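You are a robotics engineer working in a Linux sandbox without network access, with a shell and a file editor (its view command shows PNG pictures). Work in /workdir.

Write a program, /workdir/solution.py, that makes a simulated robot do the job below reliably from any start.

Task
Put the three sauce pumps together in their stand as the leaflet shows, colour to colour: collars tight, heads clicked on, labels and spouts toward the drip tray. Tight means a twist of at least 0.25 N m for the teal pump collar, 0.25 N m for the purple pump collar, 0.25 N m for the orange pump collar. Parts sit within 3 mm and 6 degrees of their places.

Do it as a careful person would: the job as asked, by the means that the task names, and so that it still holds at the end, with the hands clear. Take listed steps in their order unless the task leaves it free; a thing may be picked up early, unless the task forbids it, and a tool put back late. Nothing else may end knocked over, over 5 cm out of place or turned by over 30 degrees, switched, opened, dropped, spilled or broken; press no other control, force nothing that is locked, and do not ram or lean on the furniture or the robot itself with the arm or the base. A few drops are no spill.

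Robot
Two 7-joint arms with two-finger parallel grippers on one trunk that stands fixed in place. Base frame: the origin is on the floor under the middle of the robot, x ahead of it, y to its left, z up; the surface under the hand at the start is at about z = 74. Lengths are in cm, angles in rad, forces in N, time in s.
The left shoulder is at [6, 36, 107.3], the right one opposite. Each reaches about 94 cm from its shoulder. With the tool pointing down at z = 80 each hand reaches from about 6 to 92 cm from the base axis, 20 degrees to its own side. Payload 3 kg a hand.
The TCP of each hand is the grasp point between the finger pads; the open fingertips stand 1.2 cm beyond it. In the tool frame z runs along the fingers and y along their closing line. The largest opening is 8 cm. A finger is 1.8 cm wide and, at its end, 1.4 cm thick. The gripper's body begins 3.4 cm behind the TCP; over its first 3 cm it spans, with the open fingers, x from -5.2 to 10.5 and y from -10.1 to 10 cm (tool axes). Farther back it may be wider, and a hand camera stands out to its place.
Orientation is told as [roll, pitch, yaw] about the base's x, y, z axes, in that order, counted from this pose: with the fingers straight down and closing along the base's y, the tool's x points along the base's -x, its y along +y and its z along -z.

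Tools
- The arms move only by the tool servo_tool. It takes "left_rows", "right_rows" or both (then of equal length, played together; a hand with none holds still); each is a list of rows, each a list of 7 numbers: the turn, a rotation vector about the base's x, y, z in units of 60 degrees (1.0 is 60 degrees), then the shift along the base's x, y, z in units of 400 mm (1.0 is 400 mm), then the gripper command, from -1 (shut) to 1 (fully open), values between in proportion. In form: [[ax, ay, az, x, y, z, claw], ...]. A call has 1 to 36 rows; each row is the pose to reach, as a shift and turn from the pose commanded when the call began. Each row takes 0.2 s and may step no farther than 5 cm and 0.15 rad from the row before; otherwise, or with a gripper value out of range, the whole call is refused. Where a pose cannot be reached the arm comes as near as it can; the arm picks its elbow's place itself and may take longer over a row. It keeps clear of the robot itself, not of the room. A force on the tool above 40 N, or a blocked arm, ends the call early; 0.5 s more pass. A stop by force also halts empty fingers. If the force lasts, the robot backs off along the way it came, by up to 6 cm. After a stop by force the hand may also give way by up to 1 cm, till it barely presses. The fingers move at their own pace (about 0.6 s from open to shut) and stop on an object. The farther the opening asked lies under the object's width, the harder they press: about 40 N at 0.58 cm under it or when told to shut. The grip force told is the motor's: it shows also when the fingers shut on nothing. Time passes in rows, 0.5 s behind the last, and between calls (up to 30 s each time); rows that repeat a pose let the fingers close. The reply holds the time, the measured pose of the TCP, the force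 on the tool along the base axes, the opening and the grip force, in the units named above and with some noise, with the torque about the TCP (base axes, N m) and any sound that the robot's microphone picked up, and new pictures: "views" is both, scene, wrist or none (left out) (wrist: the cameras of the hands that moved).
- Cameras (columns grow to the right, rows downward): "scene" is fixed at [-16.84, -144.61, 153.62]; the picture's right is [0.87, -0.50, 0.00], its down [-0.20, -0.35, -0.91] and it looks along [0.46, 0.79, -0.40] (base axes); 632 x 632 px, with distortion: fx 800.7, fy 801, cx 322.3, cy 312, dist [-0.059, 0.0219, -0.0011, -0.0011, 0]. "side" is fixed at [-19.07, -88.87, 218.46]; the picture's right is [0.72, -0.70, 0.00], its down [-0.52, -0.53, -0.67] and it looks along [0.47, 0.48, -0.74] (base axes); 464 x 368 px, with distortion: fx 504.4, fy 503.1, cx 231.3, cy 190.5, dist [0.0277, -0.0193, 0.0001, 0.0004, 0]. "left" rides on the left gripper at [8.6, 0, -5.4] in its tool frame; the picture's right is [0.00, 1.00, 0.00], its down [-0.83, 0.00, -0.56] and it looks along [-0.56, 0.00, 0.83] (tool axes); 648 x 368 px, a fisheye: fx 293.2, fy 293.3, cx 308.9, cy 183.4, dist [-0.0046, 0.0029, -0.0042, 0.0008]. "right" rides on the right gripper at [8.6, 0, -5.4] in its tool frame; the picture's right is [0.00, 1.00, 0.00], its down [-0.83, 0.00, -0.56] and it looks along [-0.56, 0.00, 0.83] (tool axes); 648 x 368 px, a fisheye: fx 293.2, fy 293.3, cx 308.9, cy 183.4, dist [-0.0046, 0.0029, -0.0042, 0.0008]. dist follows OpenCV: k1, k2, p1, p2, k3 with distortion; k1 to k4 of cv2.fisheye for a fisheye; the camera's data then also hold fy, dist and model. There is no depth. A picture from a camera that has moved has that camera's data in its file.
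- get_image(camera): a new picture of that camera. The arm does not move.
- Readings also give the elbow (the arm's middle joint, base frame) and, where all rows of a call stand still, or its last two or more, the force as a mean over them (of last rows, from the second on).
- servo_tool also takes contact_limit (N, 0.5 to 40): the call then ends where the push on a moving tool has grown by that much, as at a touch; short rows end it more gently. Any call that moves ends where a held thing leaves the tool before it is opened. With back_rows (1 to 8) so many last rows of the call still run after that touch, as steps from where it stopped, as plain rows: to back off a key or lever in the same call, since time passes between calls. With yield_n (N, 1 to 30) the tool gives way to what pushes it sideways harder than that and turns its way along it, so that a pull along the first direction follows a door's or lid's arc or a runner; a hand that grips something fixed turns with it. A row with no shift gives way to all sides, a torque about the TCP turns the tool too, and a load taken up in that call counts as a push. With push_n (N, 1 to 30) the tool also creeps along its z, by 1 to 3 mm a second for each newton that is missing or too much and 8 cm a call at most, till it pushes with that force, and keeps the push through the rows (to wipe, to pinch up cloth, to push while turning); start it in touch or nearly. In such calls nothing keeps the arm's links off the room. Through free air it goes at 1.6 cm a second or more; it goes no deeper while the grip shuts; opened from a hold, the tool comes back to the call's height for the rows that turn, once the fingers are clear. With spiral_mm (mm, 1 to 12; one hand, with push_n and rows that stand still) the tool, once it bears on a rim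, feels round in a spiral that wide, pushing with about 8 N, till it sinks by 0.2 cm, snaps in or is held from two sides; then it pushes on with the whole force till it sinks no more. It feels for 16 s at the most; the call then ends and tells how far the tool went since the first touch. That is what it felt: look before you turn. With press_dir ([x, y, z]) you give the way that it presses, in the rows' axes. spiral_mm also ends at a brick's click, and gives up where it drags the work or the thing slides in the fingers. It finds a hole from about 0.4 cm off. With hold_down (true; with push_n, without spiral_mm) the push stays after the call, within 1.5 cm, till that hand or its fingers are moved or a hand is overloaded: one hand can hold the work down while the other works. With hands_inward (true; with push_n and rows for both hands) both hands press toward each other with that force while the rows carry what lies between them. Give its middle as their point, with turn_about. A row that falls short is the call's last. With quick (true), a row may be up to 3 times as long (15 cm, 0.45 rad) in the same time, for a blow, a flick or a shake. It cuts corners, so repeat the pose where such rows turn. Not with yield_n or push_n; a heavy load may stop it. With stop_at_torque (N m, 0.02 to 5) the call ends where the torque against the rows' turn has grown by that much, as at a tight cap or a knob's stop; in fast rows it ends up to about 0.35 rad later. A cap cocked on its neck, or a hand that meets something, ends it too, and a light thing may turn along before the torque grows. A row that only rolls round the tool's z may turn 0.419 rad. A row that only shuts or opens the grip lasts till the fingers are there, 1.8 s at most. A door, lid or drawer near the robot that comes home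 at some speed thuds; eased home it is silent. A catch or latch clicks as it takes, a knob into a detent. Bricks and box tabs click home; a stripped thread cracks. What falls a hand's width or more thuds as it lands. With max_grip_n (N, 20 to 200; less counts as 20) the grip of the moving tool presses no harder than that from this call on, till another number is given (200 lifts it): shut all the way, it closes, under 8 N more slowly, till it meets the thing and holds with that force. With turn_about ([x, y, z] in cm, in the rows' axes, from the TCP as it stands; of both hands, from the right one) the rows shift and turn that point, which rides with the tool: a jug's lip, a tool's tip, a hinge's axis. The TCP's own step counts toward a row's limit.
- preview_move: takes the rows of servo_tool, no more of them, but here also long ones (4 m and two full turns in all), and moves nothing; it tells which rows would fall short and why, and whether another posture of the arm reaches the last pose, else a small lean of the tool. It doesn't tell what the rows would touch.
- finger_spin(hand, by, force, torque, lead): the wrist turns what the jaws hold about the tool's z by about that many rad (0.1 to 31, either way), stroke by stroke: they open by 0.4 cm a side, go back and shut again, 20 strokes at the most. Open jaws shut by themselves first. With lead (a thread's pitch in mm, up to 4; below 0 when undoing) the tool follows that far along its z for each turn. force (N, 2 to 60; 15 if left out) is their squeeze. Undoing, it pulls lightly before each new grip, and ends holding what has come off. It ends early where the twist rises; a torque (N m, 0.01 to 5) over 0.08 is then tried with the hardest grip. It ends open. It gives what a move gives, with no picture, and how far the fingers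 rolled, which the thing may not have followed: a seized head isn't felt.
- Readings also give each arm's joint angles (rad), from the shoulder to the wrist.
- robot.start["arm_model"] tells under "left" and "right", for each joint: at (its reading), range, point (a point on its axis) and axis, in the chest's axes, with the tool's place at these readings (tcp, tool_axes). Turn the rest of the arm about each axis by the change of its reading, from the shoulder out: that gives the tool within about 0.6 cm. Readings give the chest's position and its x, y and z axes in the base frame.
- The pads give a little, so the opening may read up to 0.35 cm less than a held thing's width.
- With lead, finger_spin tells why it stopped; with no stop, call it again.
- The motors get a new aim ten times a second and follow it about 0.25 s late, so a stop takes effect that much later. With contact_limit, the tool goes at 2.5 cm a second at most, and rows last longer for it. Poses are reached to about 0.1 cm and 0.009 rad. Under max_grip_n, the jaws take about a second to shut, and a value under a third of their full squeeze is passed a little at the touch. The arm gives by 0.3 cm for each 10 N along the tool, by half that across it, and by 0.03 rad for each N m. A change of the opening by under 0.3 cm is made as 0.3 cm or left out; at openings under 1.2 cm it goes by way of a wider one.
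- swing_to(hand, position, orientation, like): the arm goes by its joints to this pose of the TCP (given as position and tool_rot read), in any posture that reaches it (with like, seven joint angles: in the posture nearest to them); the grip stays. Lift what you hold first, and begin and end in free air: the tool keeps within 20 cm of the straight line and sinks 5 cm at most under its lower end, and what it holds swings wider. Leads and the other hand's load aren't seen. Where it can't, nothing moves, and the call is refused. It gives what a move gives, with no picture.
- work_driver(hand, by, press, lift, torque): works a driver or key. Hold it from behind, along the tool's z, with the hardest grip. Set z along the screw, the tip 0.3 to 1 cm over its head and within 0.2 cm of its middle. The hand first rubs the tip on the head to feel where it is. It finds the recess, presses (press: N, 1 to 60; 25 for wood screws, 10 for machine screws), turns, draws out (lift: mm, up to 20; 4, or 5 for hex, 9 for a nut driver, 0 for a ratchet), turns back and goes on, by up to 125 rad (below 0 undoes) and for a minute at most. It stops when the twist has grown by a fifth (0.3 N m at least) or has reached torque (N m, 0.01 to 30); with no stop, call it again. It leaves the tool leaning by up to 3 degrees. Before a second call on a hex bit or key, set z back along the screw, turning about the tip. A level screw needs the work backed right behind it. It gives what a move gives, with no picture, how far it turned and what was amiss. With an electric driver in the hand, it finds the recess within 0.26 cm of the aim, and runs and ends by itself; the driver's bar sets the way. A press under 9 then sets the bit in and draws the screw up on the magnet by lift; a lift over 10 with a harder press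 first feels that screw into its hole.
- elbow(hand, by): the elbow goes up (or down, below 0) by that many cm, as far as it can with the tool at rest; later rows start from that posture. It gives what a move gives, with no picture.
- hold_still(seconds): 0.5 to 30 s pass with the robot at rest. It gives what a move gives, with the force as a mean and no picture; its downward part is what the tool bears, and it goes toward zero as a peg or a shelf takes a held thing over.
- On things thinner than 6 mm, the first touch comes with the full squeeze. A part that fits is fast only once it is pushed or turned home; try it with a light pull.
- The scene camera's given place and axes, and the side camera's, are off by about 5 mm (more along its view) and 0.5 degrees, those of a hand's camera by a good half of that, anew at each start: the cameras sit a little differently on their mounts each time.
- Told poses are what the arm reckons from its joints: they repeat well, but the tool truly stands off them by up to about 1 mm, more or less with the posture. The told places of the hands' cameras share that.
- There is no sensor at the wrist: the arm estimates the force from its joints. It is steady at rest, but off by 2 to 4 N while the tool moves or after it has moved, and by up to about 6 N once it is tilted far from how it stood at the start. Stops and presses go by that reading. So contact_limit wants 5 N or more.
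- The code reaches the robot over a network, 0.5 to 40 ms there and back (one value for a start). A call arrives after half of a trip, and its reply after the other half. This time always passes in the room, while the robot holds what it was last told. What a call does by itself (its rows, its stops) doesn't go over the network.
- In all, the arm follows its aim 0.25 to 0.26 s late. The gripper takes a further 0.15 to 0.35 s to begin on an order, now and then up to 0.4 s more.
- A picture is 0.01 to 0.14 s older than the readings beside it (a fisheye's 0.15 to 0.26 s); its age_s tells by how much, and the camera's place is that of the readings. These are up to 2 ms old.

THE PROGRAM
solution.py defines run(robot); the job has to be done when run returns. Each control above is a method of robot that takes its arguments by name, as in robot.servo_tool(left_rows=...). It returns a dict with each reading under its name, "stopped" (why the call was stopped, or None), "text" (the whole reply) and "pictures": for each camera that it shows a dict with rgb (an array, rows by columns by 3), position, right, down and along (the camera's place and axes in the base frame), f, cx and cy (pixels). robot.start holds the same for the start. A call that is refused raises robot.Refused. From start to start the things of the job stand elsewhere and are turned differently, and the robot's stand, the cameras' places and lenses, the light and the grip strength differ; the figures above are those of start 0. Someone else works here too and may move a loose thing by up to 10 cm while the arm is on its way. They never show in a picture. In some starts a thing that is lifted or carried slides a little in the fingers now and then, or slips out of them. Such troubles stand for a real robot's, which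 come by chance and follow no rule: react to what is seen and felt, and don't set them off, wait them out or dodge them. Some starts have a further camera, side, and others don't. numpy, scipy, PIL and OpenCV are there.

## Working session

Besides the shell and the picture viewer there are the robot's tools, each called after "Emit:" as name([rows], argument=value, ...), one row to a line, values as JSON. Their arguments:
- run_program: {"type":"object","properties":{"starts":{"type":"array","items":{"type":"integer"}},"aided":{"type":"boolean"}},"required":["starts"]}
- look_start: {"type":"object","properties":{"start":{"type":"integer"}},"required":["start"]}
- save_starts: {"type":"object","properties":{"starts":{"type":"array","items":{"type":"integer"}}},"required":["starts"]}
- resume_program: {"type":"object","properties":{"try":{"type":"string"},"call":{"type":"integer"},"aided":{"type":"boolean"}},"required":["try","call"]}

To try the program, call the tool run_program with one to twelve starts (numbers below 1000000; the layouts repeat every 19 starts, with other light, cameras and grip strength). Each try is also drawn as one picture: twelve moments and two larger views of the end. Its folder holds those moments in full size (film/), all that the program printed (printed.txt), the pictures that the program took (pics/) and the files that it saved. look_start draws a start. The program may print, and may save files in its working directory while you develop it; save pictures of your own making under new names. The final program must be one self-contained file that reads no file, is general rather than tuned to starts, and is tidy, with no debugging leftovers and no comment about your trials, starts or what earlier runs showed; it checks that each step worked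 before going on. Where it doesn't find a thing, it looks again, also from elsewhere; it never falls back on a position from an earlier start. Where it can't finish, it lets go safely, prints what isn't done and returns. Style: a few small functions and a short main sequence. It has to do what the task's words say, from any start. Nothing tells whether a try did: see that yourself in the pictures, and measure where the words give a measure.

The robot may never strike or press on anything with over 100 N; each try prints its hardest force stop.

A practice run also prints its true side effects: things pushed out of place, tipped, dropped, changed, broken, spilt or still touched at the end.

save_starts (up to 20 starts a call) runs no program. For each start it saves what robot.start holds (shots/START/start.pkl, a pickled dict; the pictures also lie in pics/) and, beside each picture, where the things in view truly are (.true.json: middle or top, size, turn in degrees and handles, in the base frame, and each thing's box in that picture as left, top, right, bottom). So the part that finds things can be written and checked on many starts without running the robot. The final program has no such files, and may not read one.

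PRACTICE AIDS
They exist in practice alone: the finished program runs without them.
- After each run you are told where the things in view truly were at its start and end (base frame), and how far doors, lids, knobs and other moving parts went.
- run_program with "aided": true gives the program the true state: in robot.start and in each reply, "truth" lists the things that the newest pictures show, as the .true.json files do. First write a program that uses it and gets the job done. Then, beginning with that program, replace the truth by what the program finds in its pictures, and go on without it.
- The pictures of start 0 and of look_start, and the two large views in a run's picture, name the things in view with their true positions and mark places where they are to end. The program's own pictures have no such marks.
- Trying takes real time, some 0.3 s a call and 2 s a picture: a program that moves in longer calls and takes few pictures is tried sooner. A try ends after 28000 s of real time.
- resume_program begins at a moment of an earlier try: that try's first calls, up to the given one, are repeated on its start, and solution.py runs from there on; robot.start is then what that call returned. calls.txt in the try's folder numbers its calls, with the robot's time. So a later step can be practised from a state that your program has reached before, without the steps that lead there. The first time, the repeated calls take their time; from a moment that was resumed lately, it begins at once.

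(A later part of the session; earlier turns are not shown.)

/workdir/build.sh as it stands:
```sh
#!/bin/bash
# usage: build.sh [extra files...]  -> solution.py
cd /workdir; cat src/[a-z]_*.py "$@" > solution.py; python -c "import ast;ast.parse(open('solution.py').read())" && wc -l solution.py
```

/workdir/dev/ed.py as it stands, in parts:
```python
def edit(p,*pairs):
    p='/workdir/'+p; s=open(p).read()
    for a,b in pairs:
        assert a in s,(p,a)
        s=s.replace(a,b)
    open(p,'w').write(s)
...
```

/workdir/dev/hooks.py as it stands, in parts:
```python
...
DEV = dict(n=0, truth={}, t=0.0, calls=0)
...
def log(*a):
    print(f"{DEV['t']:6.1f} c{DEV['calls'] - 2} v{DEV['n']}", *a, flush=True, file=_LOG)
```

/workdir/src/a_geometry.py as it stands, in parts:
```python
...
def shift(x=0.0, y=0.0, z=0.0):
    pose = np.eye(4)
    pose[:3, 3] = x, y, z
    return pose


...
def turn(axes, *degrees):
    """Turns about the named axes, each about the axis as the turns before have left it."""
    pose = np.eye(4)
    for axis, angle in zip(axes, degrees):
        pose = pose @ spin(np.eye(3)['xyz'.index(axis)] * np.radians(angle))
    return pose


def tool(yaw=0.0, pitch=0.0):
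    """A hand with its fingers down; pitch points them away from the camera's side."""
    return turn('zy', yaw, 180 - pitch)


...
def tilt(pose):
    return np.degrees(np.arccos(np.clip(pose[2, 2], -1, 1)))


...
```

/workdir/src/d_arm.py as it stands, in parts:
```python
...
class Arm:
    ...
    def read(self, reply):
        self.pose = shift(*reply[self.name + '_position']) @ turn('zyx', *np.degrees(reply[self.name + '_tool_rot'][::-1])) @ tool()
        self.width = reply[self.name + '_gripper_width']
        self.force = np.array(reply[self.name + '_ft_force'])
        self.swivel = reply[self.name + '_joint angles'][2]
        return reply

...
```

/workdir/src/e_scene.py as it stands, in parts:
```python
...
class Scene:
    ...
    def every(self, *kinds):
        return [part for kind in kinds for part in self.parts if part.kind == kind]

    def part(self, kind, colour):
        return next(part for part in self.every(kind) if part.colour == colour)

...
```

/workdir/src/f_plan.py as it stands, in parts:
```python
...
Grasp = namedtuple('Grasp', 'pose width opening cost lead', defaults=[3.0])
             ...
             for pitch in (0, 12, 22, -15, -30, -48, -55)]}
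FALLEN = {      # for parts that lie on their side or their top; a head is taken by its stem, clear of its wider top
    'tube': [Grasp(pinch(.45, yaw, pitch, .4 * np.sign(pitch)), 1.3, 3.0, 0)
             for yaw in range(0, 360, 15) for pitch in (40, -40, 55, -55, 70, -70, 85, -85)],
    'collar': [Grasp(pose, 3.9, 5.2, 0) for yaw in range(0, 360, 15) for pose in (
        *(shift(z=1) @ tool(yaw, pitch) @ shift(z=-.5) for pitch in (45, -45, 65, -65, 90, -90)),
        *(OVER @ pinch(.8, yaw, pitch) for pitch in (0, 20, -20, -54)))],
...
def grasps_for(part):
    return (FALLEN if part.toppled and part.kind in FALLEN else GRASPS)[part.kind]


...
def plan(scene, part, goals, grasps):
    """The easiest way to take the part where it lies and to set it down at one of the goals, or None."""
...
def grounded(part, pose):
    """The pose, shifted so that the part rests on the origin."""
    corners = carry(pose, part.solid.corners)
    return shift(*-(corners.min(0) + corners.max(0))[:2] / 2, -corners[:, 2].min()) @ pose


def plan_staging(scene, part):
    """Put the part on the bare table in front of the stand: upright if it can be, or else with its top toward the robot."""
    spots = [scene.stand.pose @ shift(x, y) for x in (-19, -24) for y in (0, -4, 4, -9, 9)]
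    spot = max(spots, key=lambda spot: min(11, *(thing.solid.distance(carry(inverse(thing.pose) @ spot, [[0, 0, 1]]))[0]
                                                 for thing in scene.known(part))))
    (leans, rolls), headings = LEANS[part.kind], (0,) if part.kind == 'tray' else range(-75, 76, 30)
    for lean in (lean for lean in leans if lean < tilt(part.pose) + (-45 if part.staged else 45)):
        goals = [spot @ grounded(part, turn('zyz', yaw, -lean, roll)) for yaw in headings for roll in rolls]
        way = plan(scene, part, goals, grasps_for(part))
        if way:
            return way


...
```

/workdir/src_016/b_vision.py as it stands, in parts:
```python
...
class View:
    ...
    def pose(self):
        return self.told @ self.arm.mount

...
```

```bash
cd /workdir && cat src/g_steps.py; cat dev/hooks.py; cat dev/falltest.py; cat dev/plantest.py
```

```text
# ---------------------------------------------------------------- handling

def confirm(part, view):
    """Refit a loose part with one more picture, which has to show it where it was."""
    looks, pivot = part.looks(), shift(*part.middle)
    fresh = fit(looks, part.pose, [view], spread([1, 1, .02], [.1, .1, 10]), pivot=pivot)
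    scores = [support(looks, pose, [view]) for pose in (part.pose, fresh)]
    moved = np.linalg.norm(carry(fresh @ inverse(part.pose), part.middle) - part.middle)
    log('   confirm', np.round(scores, 2), round(moved, 2))
    if max(scores) < FOUND[part.kind] * .65 or moved > .6 and scores[1] > scores[0] + .15:
        part.views = []
        raise Trouble(f'the {part} is not where it was')
    part.views = part.views[-7:] + [view]
    part.pose = refine(part, part.pose, part.views, reaches=(5, 3, 2, 2))[1]
    log('   refit', err(part))


def take(scene, arm, part, grasp):
    """Close in on the part, looking twice on the way, and grip it."""
    scene.use(arm).opening, lead = grasp.opening, grasp.lead
    tips = carry(backed(part.pose @ grasp.pose, lead, lead), np.concatenate(fingers(grasp.opening)))[:, 2].min()
    over = lead + max(0, carry(part.pose, part.solid.corners)[:, 2].max() + 1.6 - tips)
    for way in (over + 7, over):
        arm.travel(backed(part.pose @ grasp.pose, way, lead))
        confirm(part, arm.look())
    goal, part.views, arm.lead = part.pose @ grasp.pose, [], lead
    arm.move(backed(goal, over, lead))
    for aim in [goal] if goal[2, 2] < -.99 else [backed(goal, lead, lead), goal]:
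        if arm.feel(aim, 8, step=.45) > .35:
            raise Trouble(f'the fingers met something over the {part}')
    arm.grip(0, 20 if part.kind == 'tube' else 45)
    log('   grip', arm.width, arm.force)
    if not max(grasp.width - .5, .08) < arm.width < grasp.width + .35:
        raise Trouble(f'the fingers missed the {part}')
    unsquared = offset(np.eye(4), inverse(arm.pose) @ part.pose @ grasp.pose) * [1, 0, 1, 0, 1, 0]
    arm.load = Load(part, grasp, nudged(np.eye(4), unsquared) @ inverse(grasp.pose), arm.width)
    if lead > 3:
        arm.move(backed(arm.pose, lead, lead), step=1.5)


def sight_load(arm, view):
    """Measure how the part sits in the hand, where it may have slid or swung."""
    load, kind, looks = arm.load, arm.load.part.kind, arm.load.part.looks()
    doubt = spread([.06, .04, .3], [.5, .5 if kind == 'tube' else 4, 6 if kind == 'head' else .5])
    slides = [shift(z=z) @ turn('y', pitch) for z in (0, .5, 1.1) for pitch in ((0,) if kind == 'tube' else (0, 8, -8))]
    slides += [turn('z', yaw) for yaw in (9, -9) if kind == 'head']
    found = []
    for index, slide in enumerate(slides):
        pose = fit(looks, arm.pose @ slide @ load.hold, [view], doubt, (10, 8, 5, 4, 3), arm.pose, bleed=2)
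        found.append((support(looks, pose, [view]) - .12 * (index > 0), inverse(arm.pose) @ pose))
    score, hold = max(found, key=first)
    moved = np.linalg.norm(carry(hold, load.part.solid.corners) - carry(load.hold, load.part.solid.corners), axis=1).max()
    log('   in hand', round(found[0][0], 2), round(score, 2), round(moved, 2), offset(np.eye(4), hold @ inverse(load.hold)) * [1, 1, 1, 57, 57, 57], 'was', err(load.part, arm.pose @ load.hold), 'now', err(load.part, arm.pose @ hold))
    if score > FOUND[kind] * .6:
        load.hold = hold if moved > .4 else nudged(load.hold, offset(load.hold, hold) / 2)


def sight_seat(scene, part, view):
    """Where the part has to go, as this picture shows it."""
    stand = fit(scene.stand.looks(), view.arm.stand, [view], spread([.15, .15, .02], [.03, .03, .2]), (5, 3, 2, 2))
    log('   stand', round(support(scene.stand.looks(), stand, [view]), 2), err(scene.stand, stand))
    stand = shift(*stand[:2, 3], TABLE) @ turn('z', heading(stand))
    seat = scene.seat(part, stand)
    if part.kind in REST:
        under = scene.part('tube' if part.kind == 'collar' else 'collar', part.colour)
        pose = fit(under.looks(), scene.seat(under, stand), [view], spread([.15, .15, .03], .1), (5, 3, 2, 2))
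        log('   under', round(support(under.looks(), pose, [view]), 2), err(under, pose))
        seat[:2, 3] = pose[:2, 3]
    return seat


def withdraw(arm):
    """Open the fingers a little, and draw the hand away."""
    load, arm.load = arm.load, None
    if load:
        load.part.pose = arm.pose @ load.hold
    arm.grip(load.grasp.opening if load else arm.opening or max(arm.width + 1.3, 2.4))
    arm.move(backed(arm.pose, arm.lead, arm.lead), arm.lifted(backed(arm.pose, arm.lead + 3, arm.lead)), step=2.5)


def let_go(arm):
    """Leave the part, and see where it has come to rest."""
    part = arm.load.part
    withdraw(arm)
    view = arm.look()
    pose = fit(part.looks(), part.pose, [view], spread([.2, .2, .1], [1.5, 1.5, 6]))
    score = support(part.looks(), pose, [view])
    log('   let go', round(score, 2), offset(part.pose, pose) * [1, 1, 1, 57, 57, 57], err(part, pose))
    if score > FOUND[part.kind] * .8:
        part.pose, part.views = pose, [view]


def put_down(arm, place):
    load = arm.load
    height = 3 + (ENTRY['tube'] if load.part.kind == 'tube' else 0)
    arm.travel(shift(z=height) @ place @ inverse(load.hold))
    sight_load(arm, arm.look())
    arm.move(shift(z=height - 1.5) @ place @ inverse(load.hold))
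    if arm.feel(place @ inverse(load.hold), 7, 1.0) > .9:
        arm.move(shift(z=2) @ arm.pose)
        raise Trouble(f'something is in the way under the {load.part}')
    let_go(arm)


def insert(scene, arm, twist):
    """Bring the held part over its seat and lower it in, feeling round for the hole if it meets a rim."""
    load, part = arm.load, arm.load.part
    entry, rest = ENTRY[part.kind], REST.get(part.kind, 0)
    for swing in (0, 0, 9, -18, 27, -36) if part.kind == 'tube' else (0, 0, 0):
        load.hold = turn('y', swing) @ load.hold        # a tube's swing in the fingers doesn't show, and is tried out
        arm.travel(shift(z=entry + 1.6) @ scene.seat(part, arm.stand) @ twist @ inverse(load.hold))
        view = arm.look()
        sight_load(arm, view)
        goal = shift(z=rest) @ sight_seat(scene, part, view) @ twist @ inverse(load.hold)
        arm.move(shift(z=entry + .7 - rest) @ goal)
        gap = arm.feel(goal, 7, .7)
        if gap > .25:
            arm.servo([arm.pose] * 2, push_n=9, spiral_mm=4, press_dir=[0, 0, -1])
            gap = arm.feel(shift(z=goal[2, 3] - arm.pose[2, 3]) @ arm.pose, 7, .4)
        if gap <= .25:
            return
        arm.move(shift(z=entry + 1.6 - rest - gap) @ arm.pose, step=1.5)
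    raise Trouble(f'the {part} does not go in')


def square(arm):
    """Whether the hand stands on the held collar's axis, as it must for turning it."""
    wanted = inverse(FASTENING['collar'][0].pose)[:3, 3]
    return tilt(arm.pose @ tool()) < 2.5 and (abs(arm.load.hold[:3, 3] - wanted) < [.25, .25, .4]).all()


def tighten(scene, arm):
    """Screw the held collar down till it takes more than the twist asked for."""
    load, arm.load = arm.load, None
    for _ in range(3):
        stopped = arm.call('finger_spin', hand=arm.name, by=20, force=20, torque=TWIST, lead=3.0)['stopped'] or ''
        gap = (arm.pose @ load.hold - scene.seat(load.part))[2, 3]
        log('   spin', stopped, arm.pose[:3, 3], round(gap, 2))
        if 'torque asked for' in stopped:
            load.part.fastened = True
            break
    arm.load = Load(load.part, load.grasp, inverse(arm.pose) @ scene.seat(load.part, arm.stand), 0)


def click(arm):
    """Press the held head down till it is heard to snap on."""
    for force in (20, 30):
        reply = arm.servo([arm.pose] * 14, push_n=force, press_dir=[0, 0, -1])
        log('   click', arm.pose[:3, 3], arm.force, reply['stopped'])
        if 'heard' in reply['text']:
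            break
    arm.load.part.fastened = True
    arm.servo([arm.pose] * 2)
    log('   after', arm.pose[:3, 3], arm.force)
    if arm.force[2] > 6:
        arm.servo([shift(z=.055 * arm.force[2]) @ arm.pose] * 3)
        log('   eased', arm.pose[:3, 3], arm.force)


def seat(scene, part, way):
    """Take the part to its seat, unless it is on it already, and fasten it if the grasp allows."""
    log('seat', part, way.arm.name, round(way.cost, 1), way.arm.split(part.pose @ way.grasp.pose)[:2], way.arm.split(way.goal @ way.grasp.pose)[:2])
    arm, perched = way.arm, scene.perched(part)
    take(scene, arm, part, way.grasp)
    if not perched:
        part.fastened = False
        insert(scene, arm, inverse(scene.seat(part)) @ way.goal)
    else:
        arm.move(shift(*part.pose[:3, 3]) @ turn('z', heading(way.goal)) @ inverse(arm.load.hold), step=1)
    if part.kind == 'collar' and (perched or square(arm)):
        tighten(scene, arm)
    if part.kind == 'head':
        click(arm)
    let_go(arm)


def stage(scene, part, way):
    """Put the part where it is easier to get at."""
    log('stage', part, way.arm.name, round(way.cost, 1), way.arm.split(part.pose @ way.grasp.pose)[:2], way.goal[:3, 3])
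    take(scene, way.arm, part, way.grasp)
    put_down(way.arm, way.goal)
    part.staged = True


def make_room(scene, part):
    """Put aside the loose collar or head that lies nearest to a part that no hand can get at."""
    near = [(np.linalg.norm(other.middle - part.middle), other) for other in scene.every('collar', 'head')
            if other is not part and other.views and not (other.staged or scene.perched(other))]
    for distance, other in sorted(near, key=first):
        way = distance < 15 and plan_staging(scene, other)
        if way:
            return stage(scene, other, way)
    part.views = []
    raise Trouble(f'no hand can get at the {part}')


def advance(scene, part):
    """Take the next step with this part."""
    if not part.views:
        return scene.find(part)
    if part.kind == 'bottle' and not part.labelled:
        scene.identify(part)
    if len(part.views) < 3 and not scene.perched(part) and np.hypot(*(part.pose - scene.stand.pose)[:2, 3]) < 11:
        return scene.find(part)
    if scene.perched(part):
        way = plan_fastening(scene, part)
    else:
        way = plan_seating(scene, part) if part.kind != 'bottle' or part.labelled else None
    detour = plan_staging(scene, part) if not way or way.cost > 5.5 and not scene.perched(part) else None
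    if way and not (detour and detour.cost < way.cost - 1.5):
        seat(scene, part, way)
    elif detour:
        stage(scene, part, detour)
    else:
        make_room(scene, part)


def recover(scene):
    """Put back what a hand holds, and draw the hands clear."""
    for arm in scene.arms:
        try:
            if arm.load:
                put_down(arm, arm.load.origin)
        except Trouble as trouble:
            print(trouble)
        try:
            if arm.load or arm.opening == 0 or arm.lifted(arm.pose)[2, 3] > arm.pose[2, 3] + .5:
                withdraw(arm)
        except Trouble as trouble:
            print(trouble)


def attempt(scene, step, *arguments):
    try:
        step(scene, *arguments)
    except Trouble as trouble:
        log('TROUBLE', trouble)
        print(trouble)
        recover(scene)
        return False
    return True


def deliver(scene, part):
    """Go on with a part till it is seen in its place, and fast."""
    troubles = 0
    for _ in range(20):
        part.seated = scene.at_seat(part) and (part.fastened or part.kind not in REST)
        if part.seated or troubles > 5:
            log('DONE' if part.seated else 'GIVEN UP', part, part.pose is not None and err(part))
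            return
        troubles += not attempt(scene, advance, part)


def clear_the_way(scene):
    """Collars and heads that the hands could not get at beside standing bottles are put aside first."""
    for part in scene.every('collar', 'head'):
        way = part.views and hemmed_in(scene, part) and plan_staging(scene, part)
        if way:
            attempt(scene, stage, part, way)


def ready(scene, part):
    """Whether the parts that go under this one are in place."""
    below = list(SEAT_Z)[1:list(SEAT_Z).index(part.kind)]
    return all(any(other.seated and other.colour == part.colour for other in scene.every(kind)) for kind in below)


def assemble(scene):
    for kind in SEAT_Z:
        if kind == 'bottle':
            clear_the_way(scene)
        for part in sorted(scene.every(kind), key=lambda part: (not (kind == 'head' and part.toppled), POCKET_Y.get(part.colour, np.inf))):
            if ready(scene, part):
                deliver(scene, part)


def review(scene):
    """Look the finished stand over, and put right what has not stayed."""
    views = scene.survey(scene.stand.middle + [0, 0, 7], 27, (180, 135, -135))
    for part in scene.every('tray', 'head'):
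        if part.seated:
            scene.inspect(part, views)
            deliver(scene, part)


def park(scene):
    for arm in scene.arms:
        arm.travel(arm.home)


def run(robot):
    _note(robot.start)
    scene = Scene(robot)
    attempt(scene, Scene.explore, robot.start)
    if scene.stand.pose is not None:
        assemble(scene)
        attempt(scene, review)
    attempt(scene, park)
    undone = [str(part) for part in scene.parts if not part.seated]
    print('Not done: ' + ', '.join(undone) if undone else 'All three pumps stand assembled.')


# ---------------------------------------------------------------- DEV HOOKS
import pickle as _pk, time as _time, os as _os
np.set_printoptions(precision=2, suppress=True, linewidth=220)
_LOG = open('log.txt', 'w')
DEV = dict(n=0, truth={}, t=0.0, calls=0)
_view_init = View.__init__
def _init(self, picture, arm):
    _view_init(self, picture, arm)
    DEV['n'] += 1; self.n = DEV['n']
    p = {k: v for k, v in picture.items() if k != 'rgb'}
    p.update(p=arm.pose[:3, 3].copy(), R=arm.pose[:3, :3].copy(), width=arm.width, hand=arm.name, mount=arm.mount.copy(), t=DEV['t'],
             truth=DEV.get('last'), load=str(arm.load.part) if arm.load else None, hold=arm.load.hold if arm.load else None)
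    p['png'] = cv2.imencode('.png', np.asarray(picture['rgb']))[1]
    _os.makedirs('v', exist_ok=True)
    _pk.dump(p, open(f'v/{self.n:03d}.pkl', 'wb'))
View.__init__ = _init
def _note(reply):
    if reply.get('truth'):
        DEV['last'] = reply['truth']
        DEV['truth'].update({t['name']: t for t in reply['truth']})
def _look(self):
    reply = self.robot.get_image(camera=self.name); _note(reply); DEV['calls'] += 1
    return View(reply['pictures'][self.name], self)
Arm.look = _look
_read = Arm.read
def _read2(self, reply):
    _read(self, reply); DEV['t'] = reply['time']; DEV['calls'] += 1
    notes = [l[:200] for l in reply['text'].split('\n') if not l.startswith(('time', 'left_', 'right_', 'chest')) and 'joints allow' not in l and 'stops so far' not in l and 'changed by as much as was asked' not in l]
    if notes or DEV.get('verbose'):
        log(f"      [{self.name} p={self.pose[:3, 3]} w={self.width} F={self.force}]", notes)
    return reply
Arm.read = _read2
NAMES = {'bottle': '{} tasting bottle', 'collar': '{} pump collar', 'head': '{} pump head', 'tube': '{} pump tube', 'tray': 'steel drip tray', 'stand': 'pump stand'}
MID = {'bottle': [0, 0, 5.4], 'collar': [0, 0, 1], 'head': [-2.35, 0, 1.3], 'tube': [0, 0, -2.4], 'tray': [0, 0, .8], 'stand': [0, 0, 1.5]}
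def truth_pose(thing):
    t = DEV['truth'].get(NAMES[thing.kind].format(thing.colour))
    if t: return shift(*t['centre']) @ turn('z', t['yaw'] + 90) @ shift(*-np.array(MID[thing.kind]))
def err(thing, pose=None):
    pose = thing.pose if pose is None else pose
    t = DEV['truth'].get(NAMES[thing.kind].format(thing.colour))
    s = f"{carry(pose, MID[thing.kind])} yaw {heading(pose):.1f} tilt {tilt(pose):.1f}"
    if t:
        per = {'tray': 180, 'head': 360, 'bottle': 360, 'stand': 360}.get(thing.kind)
        dy = (heading(pose) - t['yaw'] - 90 + per / 2) % per - per / 2 if per else 0
        s += f" ERR {carry(pose, MID[thing.kind]) - t['centre']} yaw {dy:.1f} truetilt {t['tilt']}"
    return s
def log(*a):
    print(f"{DEV['t']:6.1f} c{DEV['calls'] - 2} v{DEV['n']}", *a, flush=True, file=_LOG)
import sys; A=sys.argv[1:]; sys.argv=[sys.argv[0],'[]']
exec(open('/workdir/dev/plantest.py').read())
rng=np.random.default_rng(1)
for kind,lean in eval(A[0]):
  for trial in range(int(A[1])):
    s=int(rng.choice([0,5,9,15,18,2,12])); colour=COLOURS[rng.integers(3)]
    T=pickle.load(open(f'/workdir/data/truth{s}.pkl','rb')); r=R(); r.start=pickle.load(open(f'/workdir/shots/{s}/start.pkl','rb'))
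    sc=Scene(r)
    for b,c in zip(sc.every('bottle'),COLOURS): b.colour=c
    for th in [sc.stand]+sc.parts: th.pose=tp(T,th); th.views=[1]
    sc.leaflet.pose=sc.stand.pose; sc.place_rack(); part=sc.part(kind,colour)
    for p in sc.parts:
        if p is part: break
        p.pose=sc.seat(p) if True else 0
    for p in sc.every(kind):
        if p is not part and POCKET_Y[p.colour]<POCKET_Y[colour]: p.pose=sc.seat(p)
        elif p is not part: p.pose=tp(T,p)
    while True:
        xy=carry(sc.stand.pose,[rng.uniform(-14,14 if kind=='bottle' else 6),rng.uniform(14,50) if kind=='bottle' else rng.uniform(-40,-14),0])
        part.pose=shift(*xy[:2],TABLE+BOARD*(rng.random()<.7))@grounded(part,turn('zyz',rng.uniform(0,360),-lean,rng.uniform(0,360) if kind in('tube','collar') else rng.choice([90,270] if kind=='head' else [0,90,180,270])))
        if clearance(carry(part.pose,skin(part.solid.pieces,1))+[0,0,.3],sc.known(part))>.25: break
    out=[f'{kind} {lean} L{s} {colour[0]} {(part.middle-sc.stand.pose[:3,3])[:2].round()}']; t0=time.time()
    def desc(w):
        a=w.arm; p0=a.split(part.pose@w.grasp.pose); p1=a.split(w.goal@w.grasp.pose)
        return f"{a.name[0]}{w.cost:.1f}({np.degrees(np.linalg.norm(p0[0])):.0f}>{np.degrees(np.linalg.norm(p1[0])):.0f})"
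    for step in range(5):
        w=plan_seating(sc,part); d=plan_staging(sc,part) if not w or w.cost>5.5 else None
        if w and not (d and d.cost<w.cost-1.5): out.append('SEAT '+desc(w)); break
        if not d: out.append('FAIL'); break
        out.append(f'stage{tilt(d.goal):.0f} '+desc(d)); part.pose=d.goal; part.staged=True
    print(*out,f'{time.time()-t0:.0f}s',sep=' | ',flush=True)
import pickle,glob,sys,time
for f in sorted(glob.glob('/workdir/src/[a-g]_*.py')): exec(compile(open(f).read(),f,'exec'))
np.set_printoptions(precision=2,suppress=True,linewidth=220)
NAMES={'bottle':'{} tasting bottle','collar':'{} pump collar','head':'{} pump head','tube':'{} pump tube','tray':'steel drip tray','stand':'pump stand'}
MID={'bottle':[0,0,5.4],'collar':[0,0,1],'head':[-2.35,0,1.3],'tube':[0,0,-2.4],'tray':[0,0,.8],'stand':[0,0,1.5]}
def tp(T,th):
    t=T[NAMES[th.kind].format(th.colour)]
    c=np.array(t['centre']); R=turn('z',t['yaw']+90)
    if t['tilt']>2:
        S=np.array(T['pump stand']['centre']); rel=c-S
        if th.kind=='collar': R=turn('x',-t['tilt'] if rel[1]>-30 else t['tilt'])
        if th.kind=='bottle': R=turn('x',-t['tilt'] if rel[1]>30 else t['tilt'])@turn('z',90)
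        if th.kind=='tray': R=R
        if th.kind=='head': R=turn('z',t['yaw']-13)@turn('yx',-9.4,90); R[:3,3]=0
    return shift(*c)@R@shift(*-np.array(MID[th.kind]))
class R: pass
for s in (eval(sys.argv[1]) if len(sys.argv)>1 else range(19)):
    T=pickle.load(open(f'/workdir/data/truth{s}.pkl','rb')); r=R(); r.start=pickle.load(open(f'/workdir/shots/{s}/start.pkl','rb'))
    sc=Scene(r); t0=time.time()
    for b,c in zip(sc.every('bottle'),COLOURS): b.colour=c
    for th in [sc.stand]+sc.parts: th.pose=tp(T,th); th.views=[1]
    sc.leaflet.pose=sc.stand.pose; sc.place_rack(); out=[]
    def desc(part,w):
        a=w.arm; p0=a.split(part.pose@w.grasp.pose); p1=a.split(w.goal@w.grasp.pose)
        return f"{a.name[0]}{w.cost:.1f}({p0[1]:.0f}/{np.degrees(np.linalg.norm(p0[0])):.0f}>{p1[1]:.0f}/{np.degrees(np.linalg.norm(p1[0])):.0f})"
    def stg(part):
        w=plan_staging(sc,part)
        if not w: out.append(f'{part.kind[:2]}{(part.colour or " ")[0]} NOSTAGE'); return False
        out.append(f'{part.kind[:2]}{(part.colour or " ")[0]} stage '+desc(part,w)); part.pose=w.goal; part.staged=True; return True
    sc.parts.sort(key=lambda p:(list(SEAT_Z).index(p.kind),not (p.kind=='head' and p.toppled)))
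    for k,part in enumerate(sc.parts):
        if k==1:
            bottles=[Thing('bottle',pose=sc.seat(Thing('bottle',c))) for c in COLOURS]
            for q in sc.every('collar','head'):
                if hemmed_in(sc,q): out.append('early'); stg(q)
        w=plan_seating(sc,part)
        d=plan_staging(sc,part) if not w or w.cost>5.5 else None
        if (not w or d and d.cost<w.cost-1.5) and stg(part): w=plan_seating(sc,part)
        out.append(f'{part.kind[:2]}{(part.colour or " ")[0]} '+(desc(part,w) if w else 'FAIL')); part.pose=sc.seat(part)
    out=[o for o in out if 'stage' in o or 'FAIL' in o or 'NOS' in o or o=='early' or float(o.split()[-1][1:].split('(')[0])>5.3]
    print(s,' | '.join(out),f'{time.time()-t0:.0f}s',flush=True)
```

```bash
cd /workdir && export OMP_NUM_THREADS=1 OPENBLAS_NUM_THREADS=1 && cat dev/ed.py && python - <<'E'
exec(open('dev/ed.py').read())
edit('src/f_plan.py',
("""FALLEN = {      # for parts that lie on their side or their top; a head is taken by its stem, clear of its wider top
""","""FALLEN = {      # for parts that lie on their side or their top; a head is taken by its stem, clear of its wider top
    'bottle': [Grasp(shift(z=height) @ tool(yaw, side * pitch), 5.2, 6.6, 0) for yaw in range(0, 360, 90) for side in (1, -1)
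               for height, pitch in ((7.9, 35), (7.9, 45), (7.9, 55), (7, 65), (6, 78), (5.4, 90), (3, 90), (4, 115))],
"""),
("for pitch in (45, -45, 65, -65, 90, -90)),","for pitch in (45, -45, 65, -65, 90, -90, 115, -115, 135, -135)),"))
E
(python dev/falltest.py "[('bottle',90)]" 10 > tmp/f1.txt 2>&1 &); python dev/falltest.py "[('collar',97)]" 8; sleep 20; cat tmp/f1.txt
```

```text
def edit(p,*pairs):
    p='/workdir/'+p; s=open(p).read()
    for a,b in pairs:
        assert a in s,(p,a)
        s=s.replace(a,b)
    open(p,'w').write(s)
def between(p,a,b,new):
    p='/workdir/'+p; s=open(p).read(); i=s.index(a); j=s.index(b,i) if b else len(s)
    open(p,'w').write(s[:i]+new+s[j:])
collar 97 L15 p [  5. -36.] | FAIL | 1s
collar 97 L5 t [ -6. -26.] | stage97 r1.7(7>7) | SEAT r5.6(52>45) | 7s
collar 97 L2 o [  2. -32.] | FAIL | 1s
collar 97 L12 o [  5. -21.] | FAIL | 1s
collar 97 L9 t [  4. -39.] | stage97 r2.0(19>18) | SEAT r6.0(52>45) | 4s
collar 97 L15 p [  3. -25.] | FAIL | 1s
collar 97 L18 p [  1. -36.] | FAIL | 1s
collar 97 L12 o [  2. -35.] | FAIL | 1s
bottle 90 L15 p [13. 19.] | FAIL | 0s
bottle 90 L9 o [-10.  28.] | stage0 l3.6(45>45) | SEAT l2.6(0>0) | 2s
bottle 90 L0 t [-6. 32.] | stage0 l4.2(35>55) | SEAT r2.8(0>0) | 3s
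bottle 90 L2 o [-6. 20.] | stage0 l6.8(12>78) | SEAT r1.5(0>0) | 2s
bottle 90 L9 o [ 1. 31.] | FAIL | 0s
bottle 90 L2 t [ 3. 23.] | stage0 l6.4(25>65) | SEAT l1.7(0>0) | 2s
bottle 90 L15 t [-10.  44.] | SEAT l4.5(45>45) | 0s
bottle 90 L12 o [ 8. 21.] | stage0 l13.8(0>90) | SEAT r1.3(0>0) | 2s
bottle 90 L12 t [-0. 24.] | SEAT l4.4(45>45) | 0s
bottle 90 L5 t [10. 24.] | stage0 l7.1(12>78) | SEAT l3.1(0>0) | 2s
```

```bash
cd /workdir && export OMP_NUM_THREADS=1 OPENBLAS_NUM_THREADS=1 && python - <<'E'
exec(open('dev/ed.py').read())
edit('src/f_plan.py',
("""    for lean in (lean for lean in leans if lean < tilt(part.pose) + (-45 if part.staged else 45)):
        goals = [spot @ grounded(part, turn('zyz', yaw, -lean, roll)) for yaw in headings for roll in rolls]
        way = plan(scene, part, goals, grasps_for(part))
        if way:
            return way
""","""    best = None
    for lean in (lean for lean in leans if lean < tilt(part.pose) + (-45 if part.staged else 45)):
        if not best or best.cost > 7.5:
            goals = [spot @ grounded(part, turn('zyz', yaw, -lean, roll)) for yaw in headings for roll in rolls]
            way = plan(scene, part, goals, grasps_for(part))
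            best = way if way and (not best or way.cost < best.cost - 3) else best
    return best
"""))
E
(python dev/falltest.py "[('bottle',90)]" 10 > tmp/f1.txt 2>&1; python dev/plantest.py '[3,7,1]' >> tmp/f1.txt 2>&1 &) & python dev/plantest.py '[6,2,4,8]'; sleep 30; cat tmp/f1.txt; cat dev/drops.py
```

```text
6 early | coo stage r6.9(-76/25>60/15) | boo l6.4(-90/25>-180/65) | het stage r3.8(90/9>105/0) | het r7.0(105/11>-15/79) 43s
2 early | coo stage r2.3(90/28>60/0) 50s
4 cot r5.9(-43/20>45/20) 38s
8 early | coo stage r2.7(90/33>60/0) 50s
bottle 90 L15 p [13. 19.] | FAIL | 0s
bottle 90 L9 o [-10.  28.] | stage0 l3.6(45>45) | SEAT l2.6(0>0) | 2s
bottle 90 L0 t [-6. 32.] | stage0 l4.2(35>55) | SEAT r2.8(0>0) | 3s
bottle 90 L2 o [-6. 20.] | stage0 l6.8(12>78) | SEAT r1.5(0>0) | 2s
bottle 90 L9 o [ 1. 31.] | FAIL | 0s
bottle 90 L2 t [ 3. 23.] | stage0 l6.4(25>65) | SEAT l1.7(0>0) | 2s
bottle 90 L15 t [-10.  44.] | SEAT l4.5(45>45) | 0s
bottle 90 L12 o [ 8. 21.] | stage90 l1.6(0>0) | SEAT r4.1(45>45) | 1s
bottle 90 L12 t [-0. 24.] | SEAT l4.4(45>45) | 0s
bottle 90 L5 t [10. 24.] | stage0 l7.1(12>78) | SEAT l3.1(0>0) | 2s
3 early | coo stage r3.9(90/26>60/12) | early | het stage r6.8(-30/22>47/22) | boo l5.4(90/45>0/45) 42s
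7 bop stage l4.4(90/45>-75/45) | bot stage l3.0(-90/17>-75/45) 43s
1 early | coo stage r3.7(105/31>60/0) 47s

def run(robot):
    _note(robot.start)
    scene = Scene(robot); scene.explore(robot.start)
    rng = np.random.default_rng(int(abs(robot.start['left_position'][1]) * 100))
    def drop(scene, part):
        if not part.views: scene.find(part)
        way = plan_seating(scene, part) or plan_staging(scene, part)
        if not way: raise Trouble('no way')
        arm = way.arm; take(scene, arm, part, way.grasp)
        goal = shift(z=ENTRY[part.kind] + 1.6) @ way.goal @ inverse(arm.load.hold)
        poses = [arm.pose]
        for g in [arm.lifted(p) for p in [arm.pose] + arm.line(arm.pose, goal, 3.2)]: poses += arm.line(poses[-1], g, 4)
        k = int(rng.integers(3, max(5, len(poses) * .7)))
        arm.follow(poses[1:k + 1]); part.pose = arm.pose @ arm.load.hold; arm.load = None; arm.opening = way.grasp.opening
        arm.follow(poses[k + 1:k + 6] + [poses[min(k + 5, len(poses) - 1)]] * 10)
        log('DROPPED', part, part.middle)
        centre = part.middle; part.pose = None; part.views = []
        n = DEV['n']; views = scene.survey([*centre[:2], TABLE + 4], 27, AROUND)
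        t = DEV['truth'][NAMES[part.kind].format(part.colour)]
        log('LANDED', part, t['centre'], t['yaw'], t['tilt'], n + 1, DEV['n'])
        if t['centre'][2] > 70:
            n = DEV['n']; views = scene.survey(np.array(t['centre']), 24, (180, 90, 0, -90))
            t = DEV['truth'][NAMES[part.kind].format(part.colour)]
            log('NEAR', part, t['centre'], t['yaw'], t['tilt'], n + 1, DEV['n'])
            score, pose = scene.match(part, views, np.array(t['centre']), 4 + (part.solid.high - part.solid.low).max() / 2)
            log('FOUND', round(score, 2), err(part, pose))
            if score > FOUND[part.kind]: part.pose = pose
    for part in scene.every('tube', 'collar', 'head', 'tray', 'bottle'):
        attempt(scene, drop, part) or attempt(scene, drop, part)
```

```bash
cd /workdir && cat > dev/stress.py <<'E'


_servo = Arm.servo
_run = run
DROPS = []
def _servo2(self, poses, **options):
    load = self.load
    if load and not options and len(poses) > 9 and load.part in DROPS:
        DROPS.remove(load.part)
        k = int(DEV['rng'].integers(3, min(len(poses) - 5, 12)))
        _servo(self, poses[:k])
        self.load, self.opening = None, load.grasp.opening + .5
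        _servo(self, poses[k:k + 5])
        log('INJECTED DROP', load.part, self.pose[:3, 3])
        self.load, self.opening = load, 0
        return _servo(self, (poses[k + 5:] + poses[-1:] * 8)[-36:] if len(poses) - k + 3 <= 36 else poses[k + 5:])
    return _servo(self, poses, **options)
Arm.servo = _servo2
_scene_init = Scene.__init__
def _scene_init2(self, robot):
    _scene_init(self, robot)
    DEV['rng'] = rng = np.random.default_rng(int(abs(robot.start['left_position'][1]) * 100))
    for kind in ('bottle', 'tube', 'collar', 'head'):
        DROPS.append(self.every(kind)[rng.integers(3)])
Scene.__init__ = _scene_init2
E
./build.sh dev/hooks.py; cat dev/brief.sh
```

```text
1389 solution.py
#!/bin/bash
# brief.sh RUN : the notable lines of a log
grep -E "TROUBLE|stage |heard|since the first|inspect|scan|near" runs/$1/log.txt | awk 'NR>13' | cut -c1-${2:-170} | uniq -f3 | head -${3:-40}
```

Emit:
run_program(starts=[82,83,77,84,78,80], aided=true)

```text
start 82: the program ran to its end; ended at 1037 s after 399 calls; force stops 0; side effects: none; picture: runs/020_start82/film.png
truly, at the start (base frame, cm): teal tasting bottle middle [77.0, 17.2, 80.6], turned 137.0 degrees; teal pump tube middle [77.8, -41.8, 82.8], turned 90.0 degrees; purple tasting bottle middle [66.3, 24.7, 80.6], turned 59.0 degrees; purple pump tube middle [77.8, -26.2, 82.8], turned 90.0 degrees; orange tasting bottle middle [79.2, 45.5, 76.6], turned 8.0 degrees; orange pump tube middle [77.8, -34.0, 82.8], turned 90.0 degrees; steel drip tray middle [55.2, 32.5, 76.0], turned -97.0 degrees; teal pump collar middle [66.6, -33.5, 76.2], turned -31.0 degrees; teal pump head middle [62.7, -18.8, 74.9], turned -167.0 degrees; purple pump collar middle [69.8, -41.8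, 76.2], turned 90.0 degrees; purple pump head middle [58.9, -34.0, 76.5], turned -90.0 degrees; orange pump collar middle [72.4, -21.4, 76.0], turned -46.0 degrees; orange pump head middle [61.4, -42.1, 76.5], turned -90.0 degrees; grey parts board middle [67.3, -34.0, 79.6], turned -90.0 degrees; grey bottle board middle [67.2, 27.2, 74.6], turned -97.0 degrees; pump stand middle [67.0, -4.0, 75.5], turned -90.0 degrees
truly, at the end (base frame, cm): teal tasting bottle middle [70.2, 4.5, 80.4], turned -90.0 degrees; teal pump tube middle [70.3, 4.5, 83.4], turned 150.0 degrees; purple tasting bottle middle [70.1, -3.9, 80.4], turned -90.0 degrees; purple pump tube middle [70.1, -3.9, 83.4], turned 119.0 degrees; orange tasting bottle middle [70.1, -12.4, 80.4], turned -91.0 degrees; orange pump tube middle [70.1, -12.4, 83.4], turned 142.0 degrees; steel drip tray middle [63.4, -4.0, 75.8], turned -90.0 degrees; teal pump collar middle [70.2, 4.5, 85.4], turned 178.0 degrees; teal pump head middle [67.9, 4.5, 89.9], turned -90.0 degrees; purple pump collar middle [70.1, -3.9, 85.4], turned -65.0 degrees; purple pump head middle [67.8, -3.9, 89.9], turned -90.0 degrees; orange pump collar middle [70.1, -12.4, 85.4], turned 49.0 degrees; orange pump head middle [67.7, -12.4, 89.9], turned -89.0 degrees; grey parts board middle [67.3, -34.0, 79.6], turned -90.0 degrees; grey bottle board middle [67.2, 27.2, 74.6], turned -97.0 degrees
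the orange tube slipped out of the fingers
the orange head slipped out of the fingers
All three pumps stand assembled.

start 83: the program ran to its end; ended at 895 s after 323 calls; force stops 0; side effects: none; picture: runs/020_start83/film.png
truly, at the start (base frame, cm): teal tasting bottle middle [71.7, 10.2, 79.1], turned 90.0 degrees; teal pump tube middle [77.8, -41.8, 82.8], turned 90.0 degrees; purple tasting bottle middle [68.3, 46.0, 76.6], turned 3.0 degrees; purple pump tube middle [77.8, -26.2, 82.8], turned 90.0 degrees; orange tasting bottle middle [80.5, 34.9, 80.6], turned -163.0 degrees; orange pump tube middle [77.8, -34.0, 82.8], turned 90.0 degrees; steel drip tray middle [52.8, 31.5, 76.0], turned -23.0 degrees; teal pump collar middle [69.4, -37.1, 76.2], turned -105.0 degrees; teal pump head middle [58.9, -26.2, 76.5], turned -90.0 degrees; purple pump collar middle [70.4, -44.3, 76.2], turned -111.0 degrees; purple pump head middle [60.0, -34.5, 76.5], turned 84.0 degrees; orange pump collar middle [66.6, -26.2, 76.2], turned 67.0 degrees; orange pump head middle [59.0, -41.8, 76.5], turned -90.0 degrees; grey parts board middle [67.3, -34.0, 79.6], turned -90.0 degrees; pump stand middle [67.0, -4.0, 75.5], turned -90.0 degrees; grey bottle board middle [67.8, 26.5, 74.6], turned -87.0 degrees
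truly, at the end (base frame, cm): teal tasting bottle middle [70.1, 4.6, 80.4], turned -89.0 degrees; teal pump tube middle [70.2, 4.5, 83.4], turned 123.0 degrees; purple tasting bottle middle [70.1, -4.0, 80.4], turned -89.0 degrees; purple pump tube middle [70.2, -4.0, 83.4], turned 102.0 degrees; orange tasting bottle middle [70.1, -12.4, 80.4], turned -91.0 degrees; orange pump tube middle [70.1, -12.5, 83.4], turned 96.0 degrees; steel drip tray middle [63.4, -4.0, 75.8], turned -90.0 degrees; teal pump collar middle [70.1, 4.6, 85.4], turned 110.0 degrees; teal pump head middle [67.9, 4.5, 89.9], turned -90.0 degrees; purple pump collar middle [70.1, -4.0, 85.4], turned 105.0 degrees; purple pump head middle [67.8, -4.0, 89.9], turned -90.0 degrees; orange pump collar middle [70.1, -12.4, 85.4], turned -100.0 degrees; orange pump head middle [67.8, -12.5, 89.9], turned -90.0 degrees; grey parts board middle [67.3, -34.0, 79.6], turned -90.0 degrees; grey bottle board middle [67.8, 26.6, 74.6], turned -87.0 degrees
All three pumps stand assembled.

start 77: the program ran to its end; ended at 2126 s after 883 calls; force stops 0; side effects: none; picture: runs/020_start77/film.png
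truly, at the start (base frame, cm): teal tasting bottle middle [79.6, 43.9, 80.6], turned -117.0 degrees; teal pump tube middle [77.8, -31.8, 82.8], turned 90.0 degrees; purple tasting bottle middle [77.0, 35.9, 80.6], turned -90.0 degrees; purple pump tube middle [77.8, -16.2, 82.8], turned 90.0 degrees; orange tasting bottle middle [67.5, 43.7, 80.6], turned 67.0 degrees; orange pump tube middle [77.8, -24.0, 82.8], turned 90.0 degrees; steel drip tray middle [53.4, 29.5, 76.0], turned -5.0 degrees; teal pump collar middle [69.8, -24.0, 76.2], turned 90.0 degrees; teal pump head middle [58.9, -16.2, 76.5], turned -90.0 degrees; purple pump collar middle [71.1, -32.3, 76.2], turned 126.0 degrees; purple pump head middle [60.9, -21.8, 76.5], turned 64.0 degrees; orange pump collar middle [72.3, -11.2, 75.9], turned 166.0 degrees; orange pump head middle [58.9, -31.8, 76.5], turned -90.0 degrees; grey parts board middle [67.3, -24.0, 79.6], turned -90.0 degrees; green staff t-shirt middle [93.5, -31.3, 78.6], its own corners (two of the hem, then the upper outer ends) [[83.6, -27.1, 74.2], [86.8, -28.9, 74.1], [83.8, -35.3, 77.1], [83.9, -33.9, 74.4]], the middle of its top edge [99.3, -33.5, 81.8], 12% lying open; pump stand middle [67.0, 6.0, 75.5], turned -90.0 degrees
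truly, at the end (base frame, cm): teal tasting bottle middle [70.0, 14.5, 80.4], turned -89.0 degrees; teal pump tube middle [70.0, 14.5, 83.4], turned 115.0 degrees; purple tasting bottle middle [70.0, 6.1, 80.4], turned -91.0 degrees; purple pump tube middle [70.1, 6.1, 83.4], turned 74.0 degrees; orange tasting bottle middle [70.0, -2.5, 80.4], turned -90.0 degrees; orange pump tube middle [79.6, -22.8, 86.0], turned 117.0 degrees; steel drip tray middle [63.2, 5.8, 75.8], turned -90.0 degrees; teal pump collar middle [70.0, 14.5, 85.4], turned -62.0 degrees; teal pump head middle [67.6, 14.6, 89.9], turned -91.0 degrees; purple pump collar middle [70.0, 6.1, 85.4], turned -46.0 degrees; purple pump head middle [67.7, 6.1, 89.9], turned -89.0 degrees; orange pump collar middle [47.9, 5.9, 75.0], turned 130.0 degrees; orange pump head middle [58.9, -31.8, 76.5], turned -90.0 degrees; grey bottle board middle [67.6, 33.6, 74.6], turned -88.0 degrees; grey parts board middle [67.3, -24.0, 79.6], turned -90.0 degrees
the orange tube does not go in
something is in the way under the orange tube
the orange tube is not to be seen
the orange tube is not to be seen
the orange tube is not to be seen
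the orange tube is not to be seen
the orange tube is not to be seen
Not done: orange tube, orange collar, orange head

start 84: the program ran to its end; ended at 978 s after 354 calls; force stops 0; side effects: none; picture: runs/020_start84/film.png
truly, at the start (base frame, cm): teal tasting bottle middle [69.1, 26.8, 80.6], turned -171.0 degrees; teal pump tube middle [77.8, -31.8, 82.8], turned 90.0 degrees; purple tasting bottle middle [77.4, 26.6, 80.6], turned 174.0 degrees; purple pump tube middle [77.8, -16.2, 82.8], turned 90.0 degrees; orange tasting bottle middle [68.9, 45.4, 80.6], turned 77.0 degrees; orange pump tube middle [77.8, -24.0, 82.8], turned 90.0 degrees; steel drip tray middle [53.7, 34.1, 76.0], turned 75.0 degrees; teal pump collar middle [68.2, -19.6, 76.2], turned 54.0 degrees; teal pump head middle [60.9, -14.2, 76.5], turned -11.0 degrees; purple pump collar middle [66.9, -32.2, 76.2], turned -123.0 degrees; purple pump head middle [58.9, -24.0, 76.5], turned -90.0 degrees; orange pump collar middle [68.1, -11.2, 75.9], turned 130.0 degrees; orange pump head middle [58.9, -31.8, 76.5], turned -90.0 degrees; grey parts board middle [67.3, -24.0, 79.6], turned -90.0 degrees; pump stand middle [67.0, 6.0, 75.5], turned -90.0 degrees; grey bottle board middle [67.5, 35.9, 74.6], turned -94.0 degrees
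truly, at the end (base frame, cm): teal tasting bottle middle [70.2, 14.5, 80.4], turned -90.0 degrees; teal pump tube middle [70.1, 14.5, 83.4], turned 134.0 degrees; purple tasting bottle middle [70.1, 6.1, 80.4], turned -89.0 degrees; purple pump tube middle [70.1, 6.1, 83.4], turned 131.0 degrees; orange tasting bottle middle [70.2, -2.5, 80.4], turned -90.0 degrees; orange pump tube middle [70.2, -2.4, 83.4], turned 119.0 degrees; steel drip tray middle [63.3, 6.1, 75.8], turned 90.0 degrees; teal pump collar middle [70.2, 14.5, 85.4], turned -89.0 degrees; teal pump head middle [67.8, 14.5, 89.9], turned -91.0 degrees; purple pump collar middle [70.1, 6.1, 85.4], turned 84.0 degrees; purple pump head middle [67.8, 6.0, 89.9], turned -90.0 degrees; orange pump collar middle [70.2, -2.5, 85.4], turned -128.0 degrees; orange pump head middle [67.8, -2.4, 89.9], turned -90.0 degrees; grey bottle board middle [67.5, 35.9, 74.6], turned -94.0 degrees; grey parts board middle [67.3, -24.0, 79.6], turned -90.0 degrees
All three pumps stand assembled.

start 78: the program ran to its end; ended at 877 s after 327 calls; force stops 0; side effects: none; picture: runs/020_start78/film.png
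truly, at the start (base frame, cm): teal tasting bottle middle [79.6, 29.6, 80.6], turned 101.0 degrees; teal pump tube middle [77.8, -31.8, 82.8], turned 90.0 degrees; purple tasting bottle middle [69.6, 34.5, 80.6], turned -154.0 degrees; purple pump tube middle [77.8, -16.2, 82.8], turned 90.0 degrees; orange tasting bottle middle [80.0, 38.6, 80.6], turned -169.0 degrees; orange pump tube middle [77.8, -24.0, 82.8], turned 90.0 degrees; steel drip tray middle [52.2, 35.5, 75.9], turned -63.0 degrees; teal pump collar middle [71.9, -23.8, 76.2], turned 67.0 degrees; teal pump head middle [62.4, -16.1, 76.5], turned 26.0 degrees; purple pump collar middle [69.8, -31.8, 76.2], turned 90.0 degrees; purple pump head middle [61.6, -23.4, 76.5], turned 82.0 degrees; orange pump collar middle [68.7, -11.0, 75.8], turned -80.0 degrees; orange pump head middle [61.5, -32.0, 76.5], turned 11.0 degrees; grey parts board middle [67.3, -24.0, 79.6], turned -90.0 degrees; pump stand middle [67.0, 6.0, 75.5], turned -90.0 degrees; grey bottle board middle [67.3, 36.0, 74.6], turned -90.0 degrees
truly, at the end (base frame, cm): teal tasting bottle middle [70.1, 14.4, 80.4], turned -90.0 degrees; teal pump tube middle [70.1, 14.5, 83.4], turned 90.0 degrees; purple tasting bottle middle [70.1, 6.1, 80.4], turned -90.0 degrees; purple pump tube middle [70.0, 6.1, 83.4], turned 113.0 degrees; orange tasting bottle middle [70.2, -2.5, 80.4], turned -90.0 degrees; orange pump tube middle [70.1, -2.4, 83.4], turned 112.0 degrees; steel drip tray middle [63.3, 5.9, 75.8], turned -90.0 degrees; teal pump collar middle [70.1, 14.4, 85.4], turned -80.0 degrees; teal pump head middle [67.7, 14.5, 89.9], turned -90.0 degrees; purple pump collar middle [70.1, 6.1, 85.4], turned -47.0 degrees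; purple pump head middle [67.7, 6.1, 89.8], turned -90.0 degrees; orange pump collar middle [70.2, -2.5, 85.4], turned 26.0 degrees; orange pump head middle [67.7, -2.4, 89.9], turned -90.0 degrees; grey bottle board middle [67.3, 36.0, 74.6], turned -90.0 degrees; grey parts board middle [67.3, -24.0, 79.6], turned -90.0 degrees
All three pumps stand assembled.

start 80: the program ran to its end; ended at 914 s after 330 calls; force stops 0; side effects: none; picture: runs/020_start80/film.png
truly, at the start (base frame, cm): teal tasting bottle middle [69.9, 23.2, 80.6], turned 144.0 degrees; teal pump tube middle [77.8, -36.8, 82.8], turned 90.0 degrees; purple tasting bottle middle [79.7, 40.2, 80.6], turned -90.0 degrees; purple pump tube middle [77.8, -21.2, 82.8], turned 90.0 degrees; orange tasting bottle middle [67.1, 42.7, 80.6], turned 35.0 degrees; orange pump tube middle [77.8, -29.0, 82.8], turned 90.0 degrees; steel drip tray middle [52.3, 26.6, 75.9], turned 100.0 degrees; teal pump collar middle [71.5, -20.0, 76.2], turned 107.0 degrees; teal pump head middle [65.5, -42.0, 76.5], turned 0.0 degrees; purple pump collar middle [72.6, -35.0, 76.2], turned 110.0 degrees; purple pump head middle [60.3, -28.2, 76.5], turned 170.0 degrees; orange pump collar middle [64.6, -16.3, 76.0], turned -95.0 degrees; orange pump head middle [58.9, -36.8, 76.5], turned -90.0 degrees; grey parts board middle [67.3, -29.0, 79.6], turned -90.0 degrees; grey bottle board middle [67.3, 31.0, 74.6], turned -90.0 degrees; pump stand middle [67.0, 1.0, 75.5], turned -90.0 degrees
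truly, at the end (base frame, cm): teal tasting bottle middle [70.2, 9.6, 80.4], turned -90.0 degrees; teal pump tube middle [70.1, 9.5, 83.4], turned 128.0 degrees; purple tasting bottle middle [70.1, 1.0, 80.4], turned -91.0 degrees; purple pump tube middle [70.2, 1.0, 83.4], turned 133.0 degrees; orange tasting bottle middle [70.2, -7.4, 80.4], turned -89.0 degrees; orange pump tube middle [70.2, -7.4, 83.4], turned 107.0 degrees; steel drip tray middle [63.4, 0.9, 75.8], turned 90.0 degrees; teal pump collar middle [70.2, 9.6, 85.4], turned 31.0 degrees; teal pump head middle [67.8, 9.5, 89.9], turned -90.0 degrees; purple pump collar middle [70.1, 1.0, 85.4], turned -52.0 degrees; purple pump head middle [67.8, 1.0, 89.8], turned -90.0 degrees; orange pump collar middle [70.2, -7.4, 85.4], turned 20.0 degrees; orange pump head middle [67.9, -7.4, 89.9], turned -90.0 degrees; grey bottle board middle [67.3, 31.0, 74.6], turned -90.0 degrees; grey parts board middle [67.4, -29.0, 79.6], turned -90.0 degrees
All three pumps stand assembled.
```

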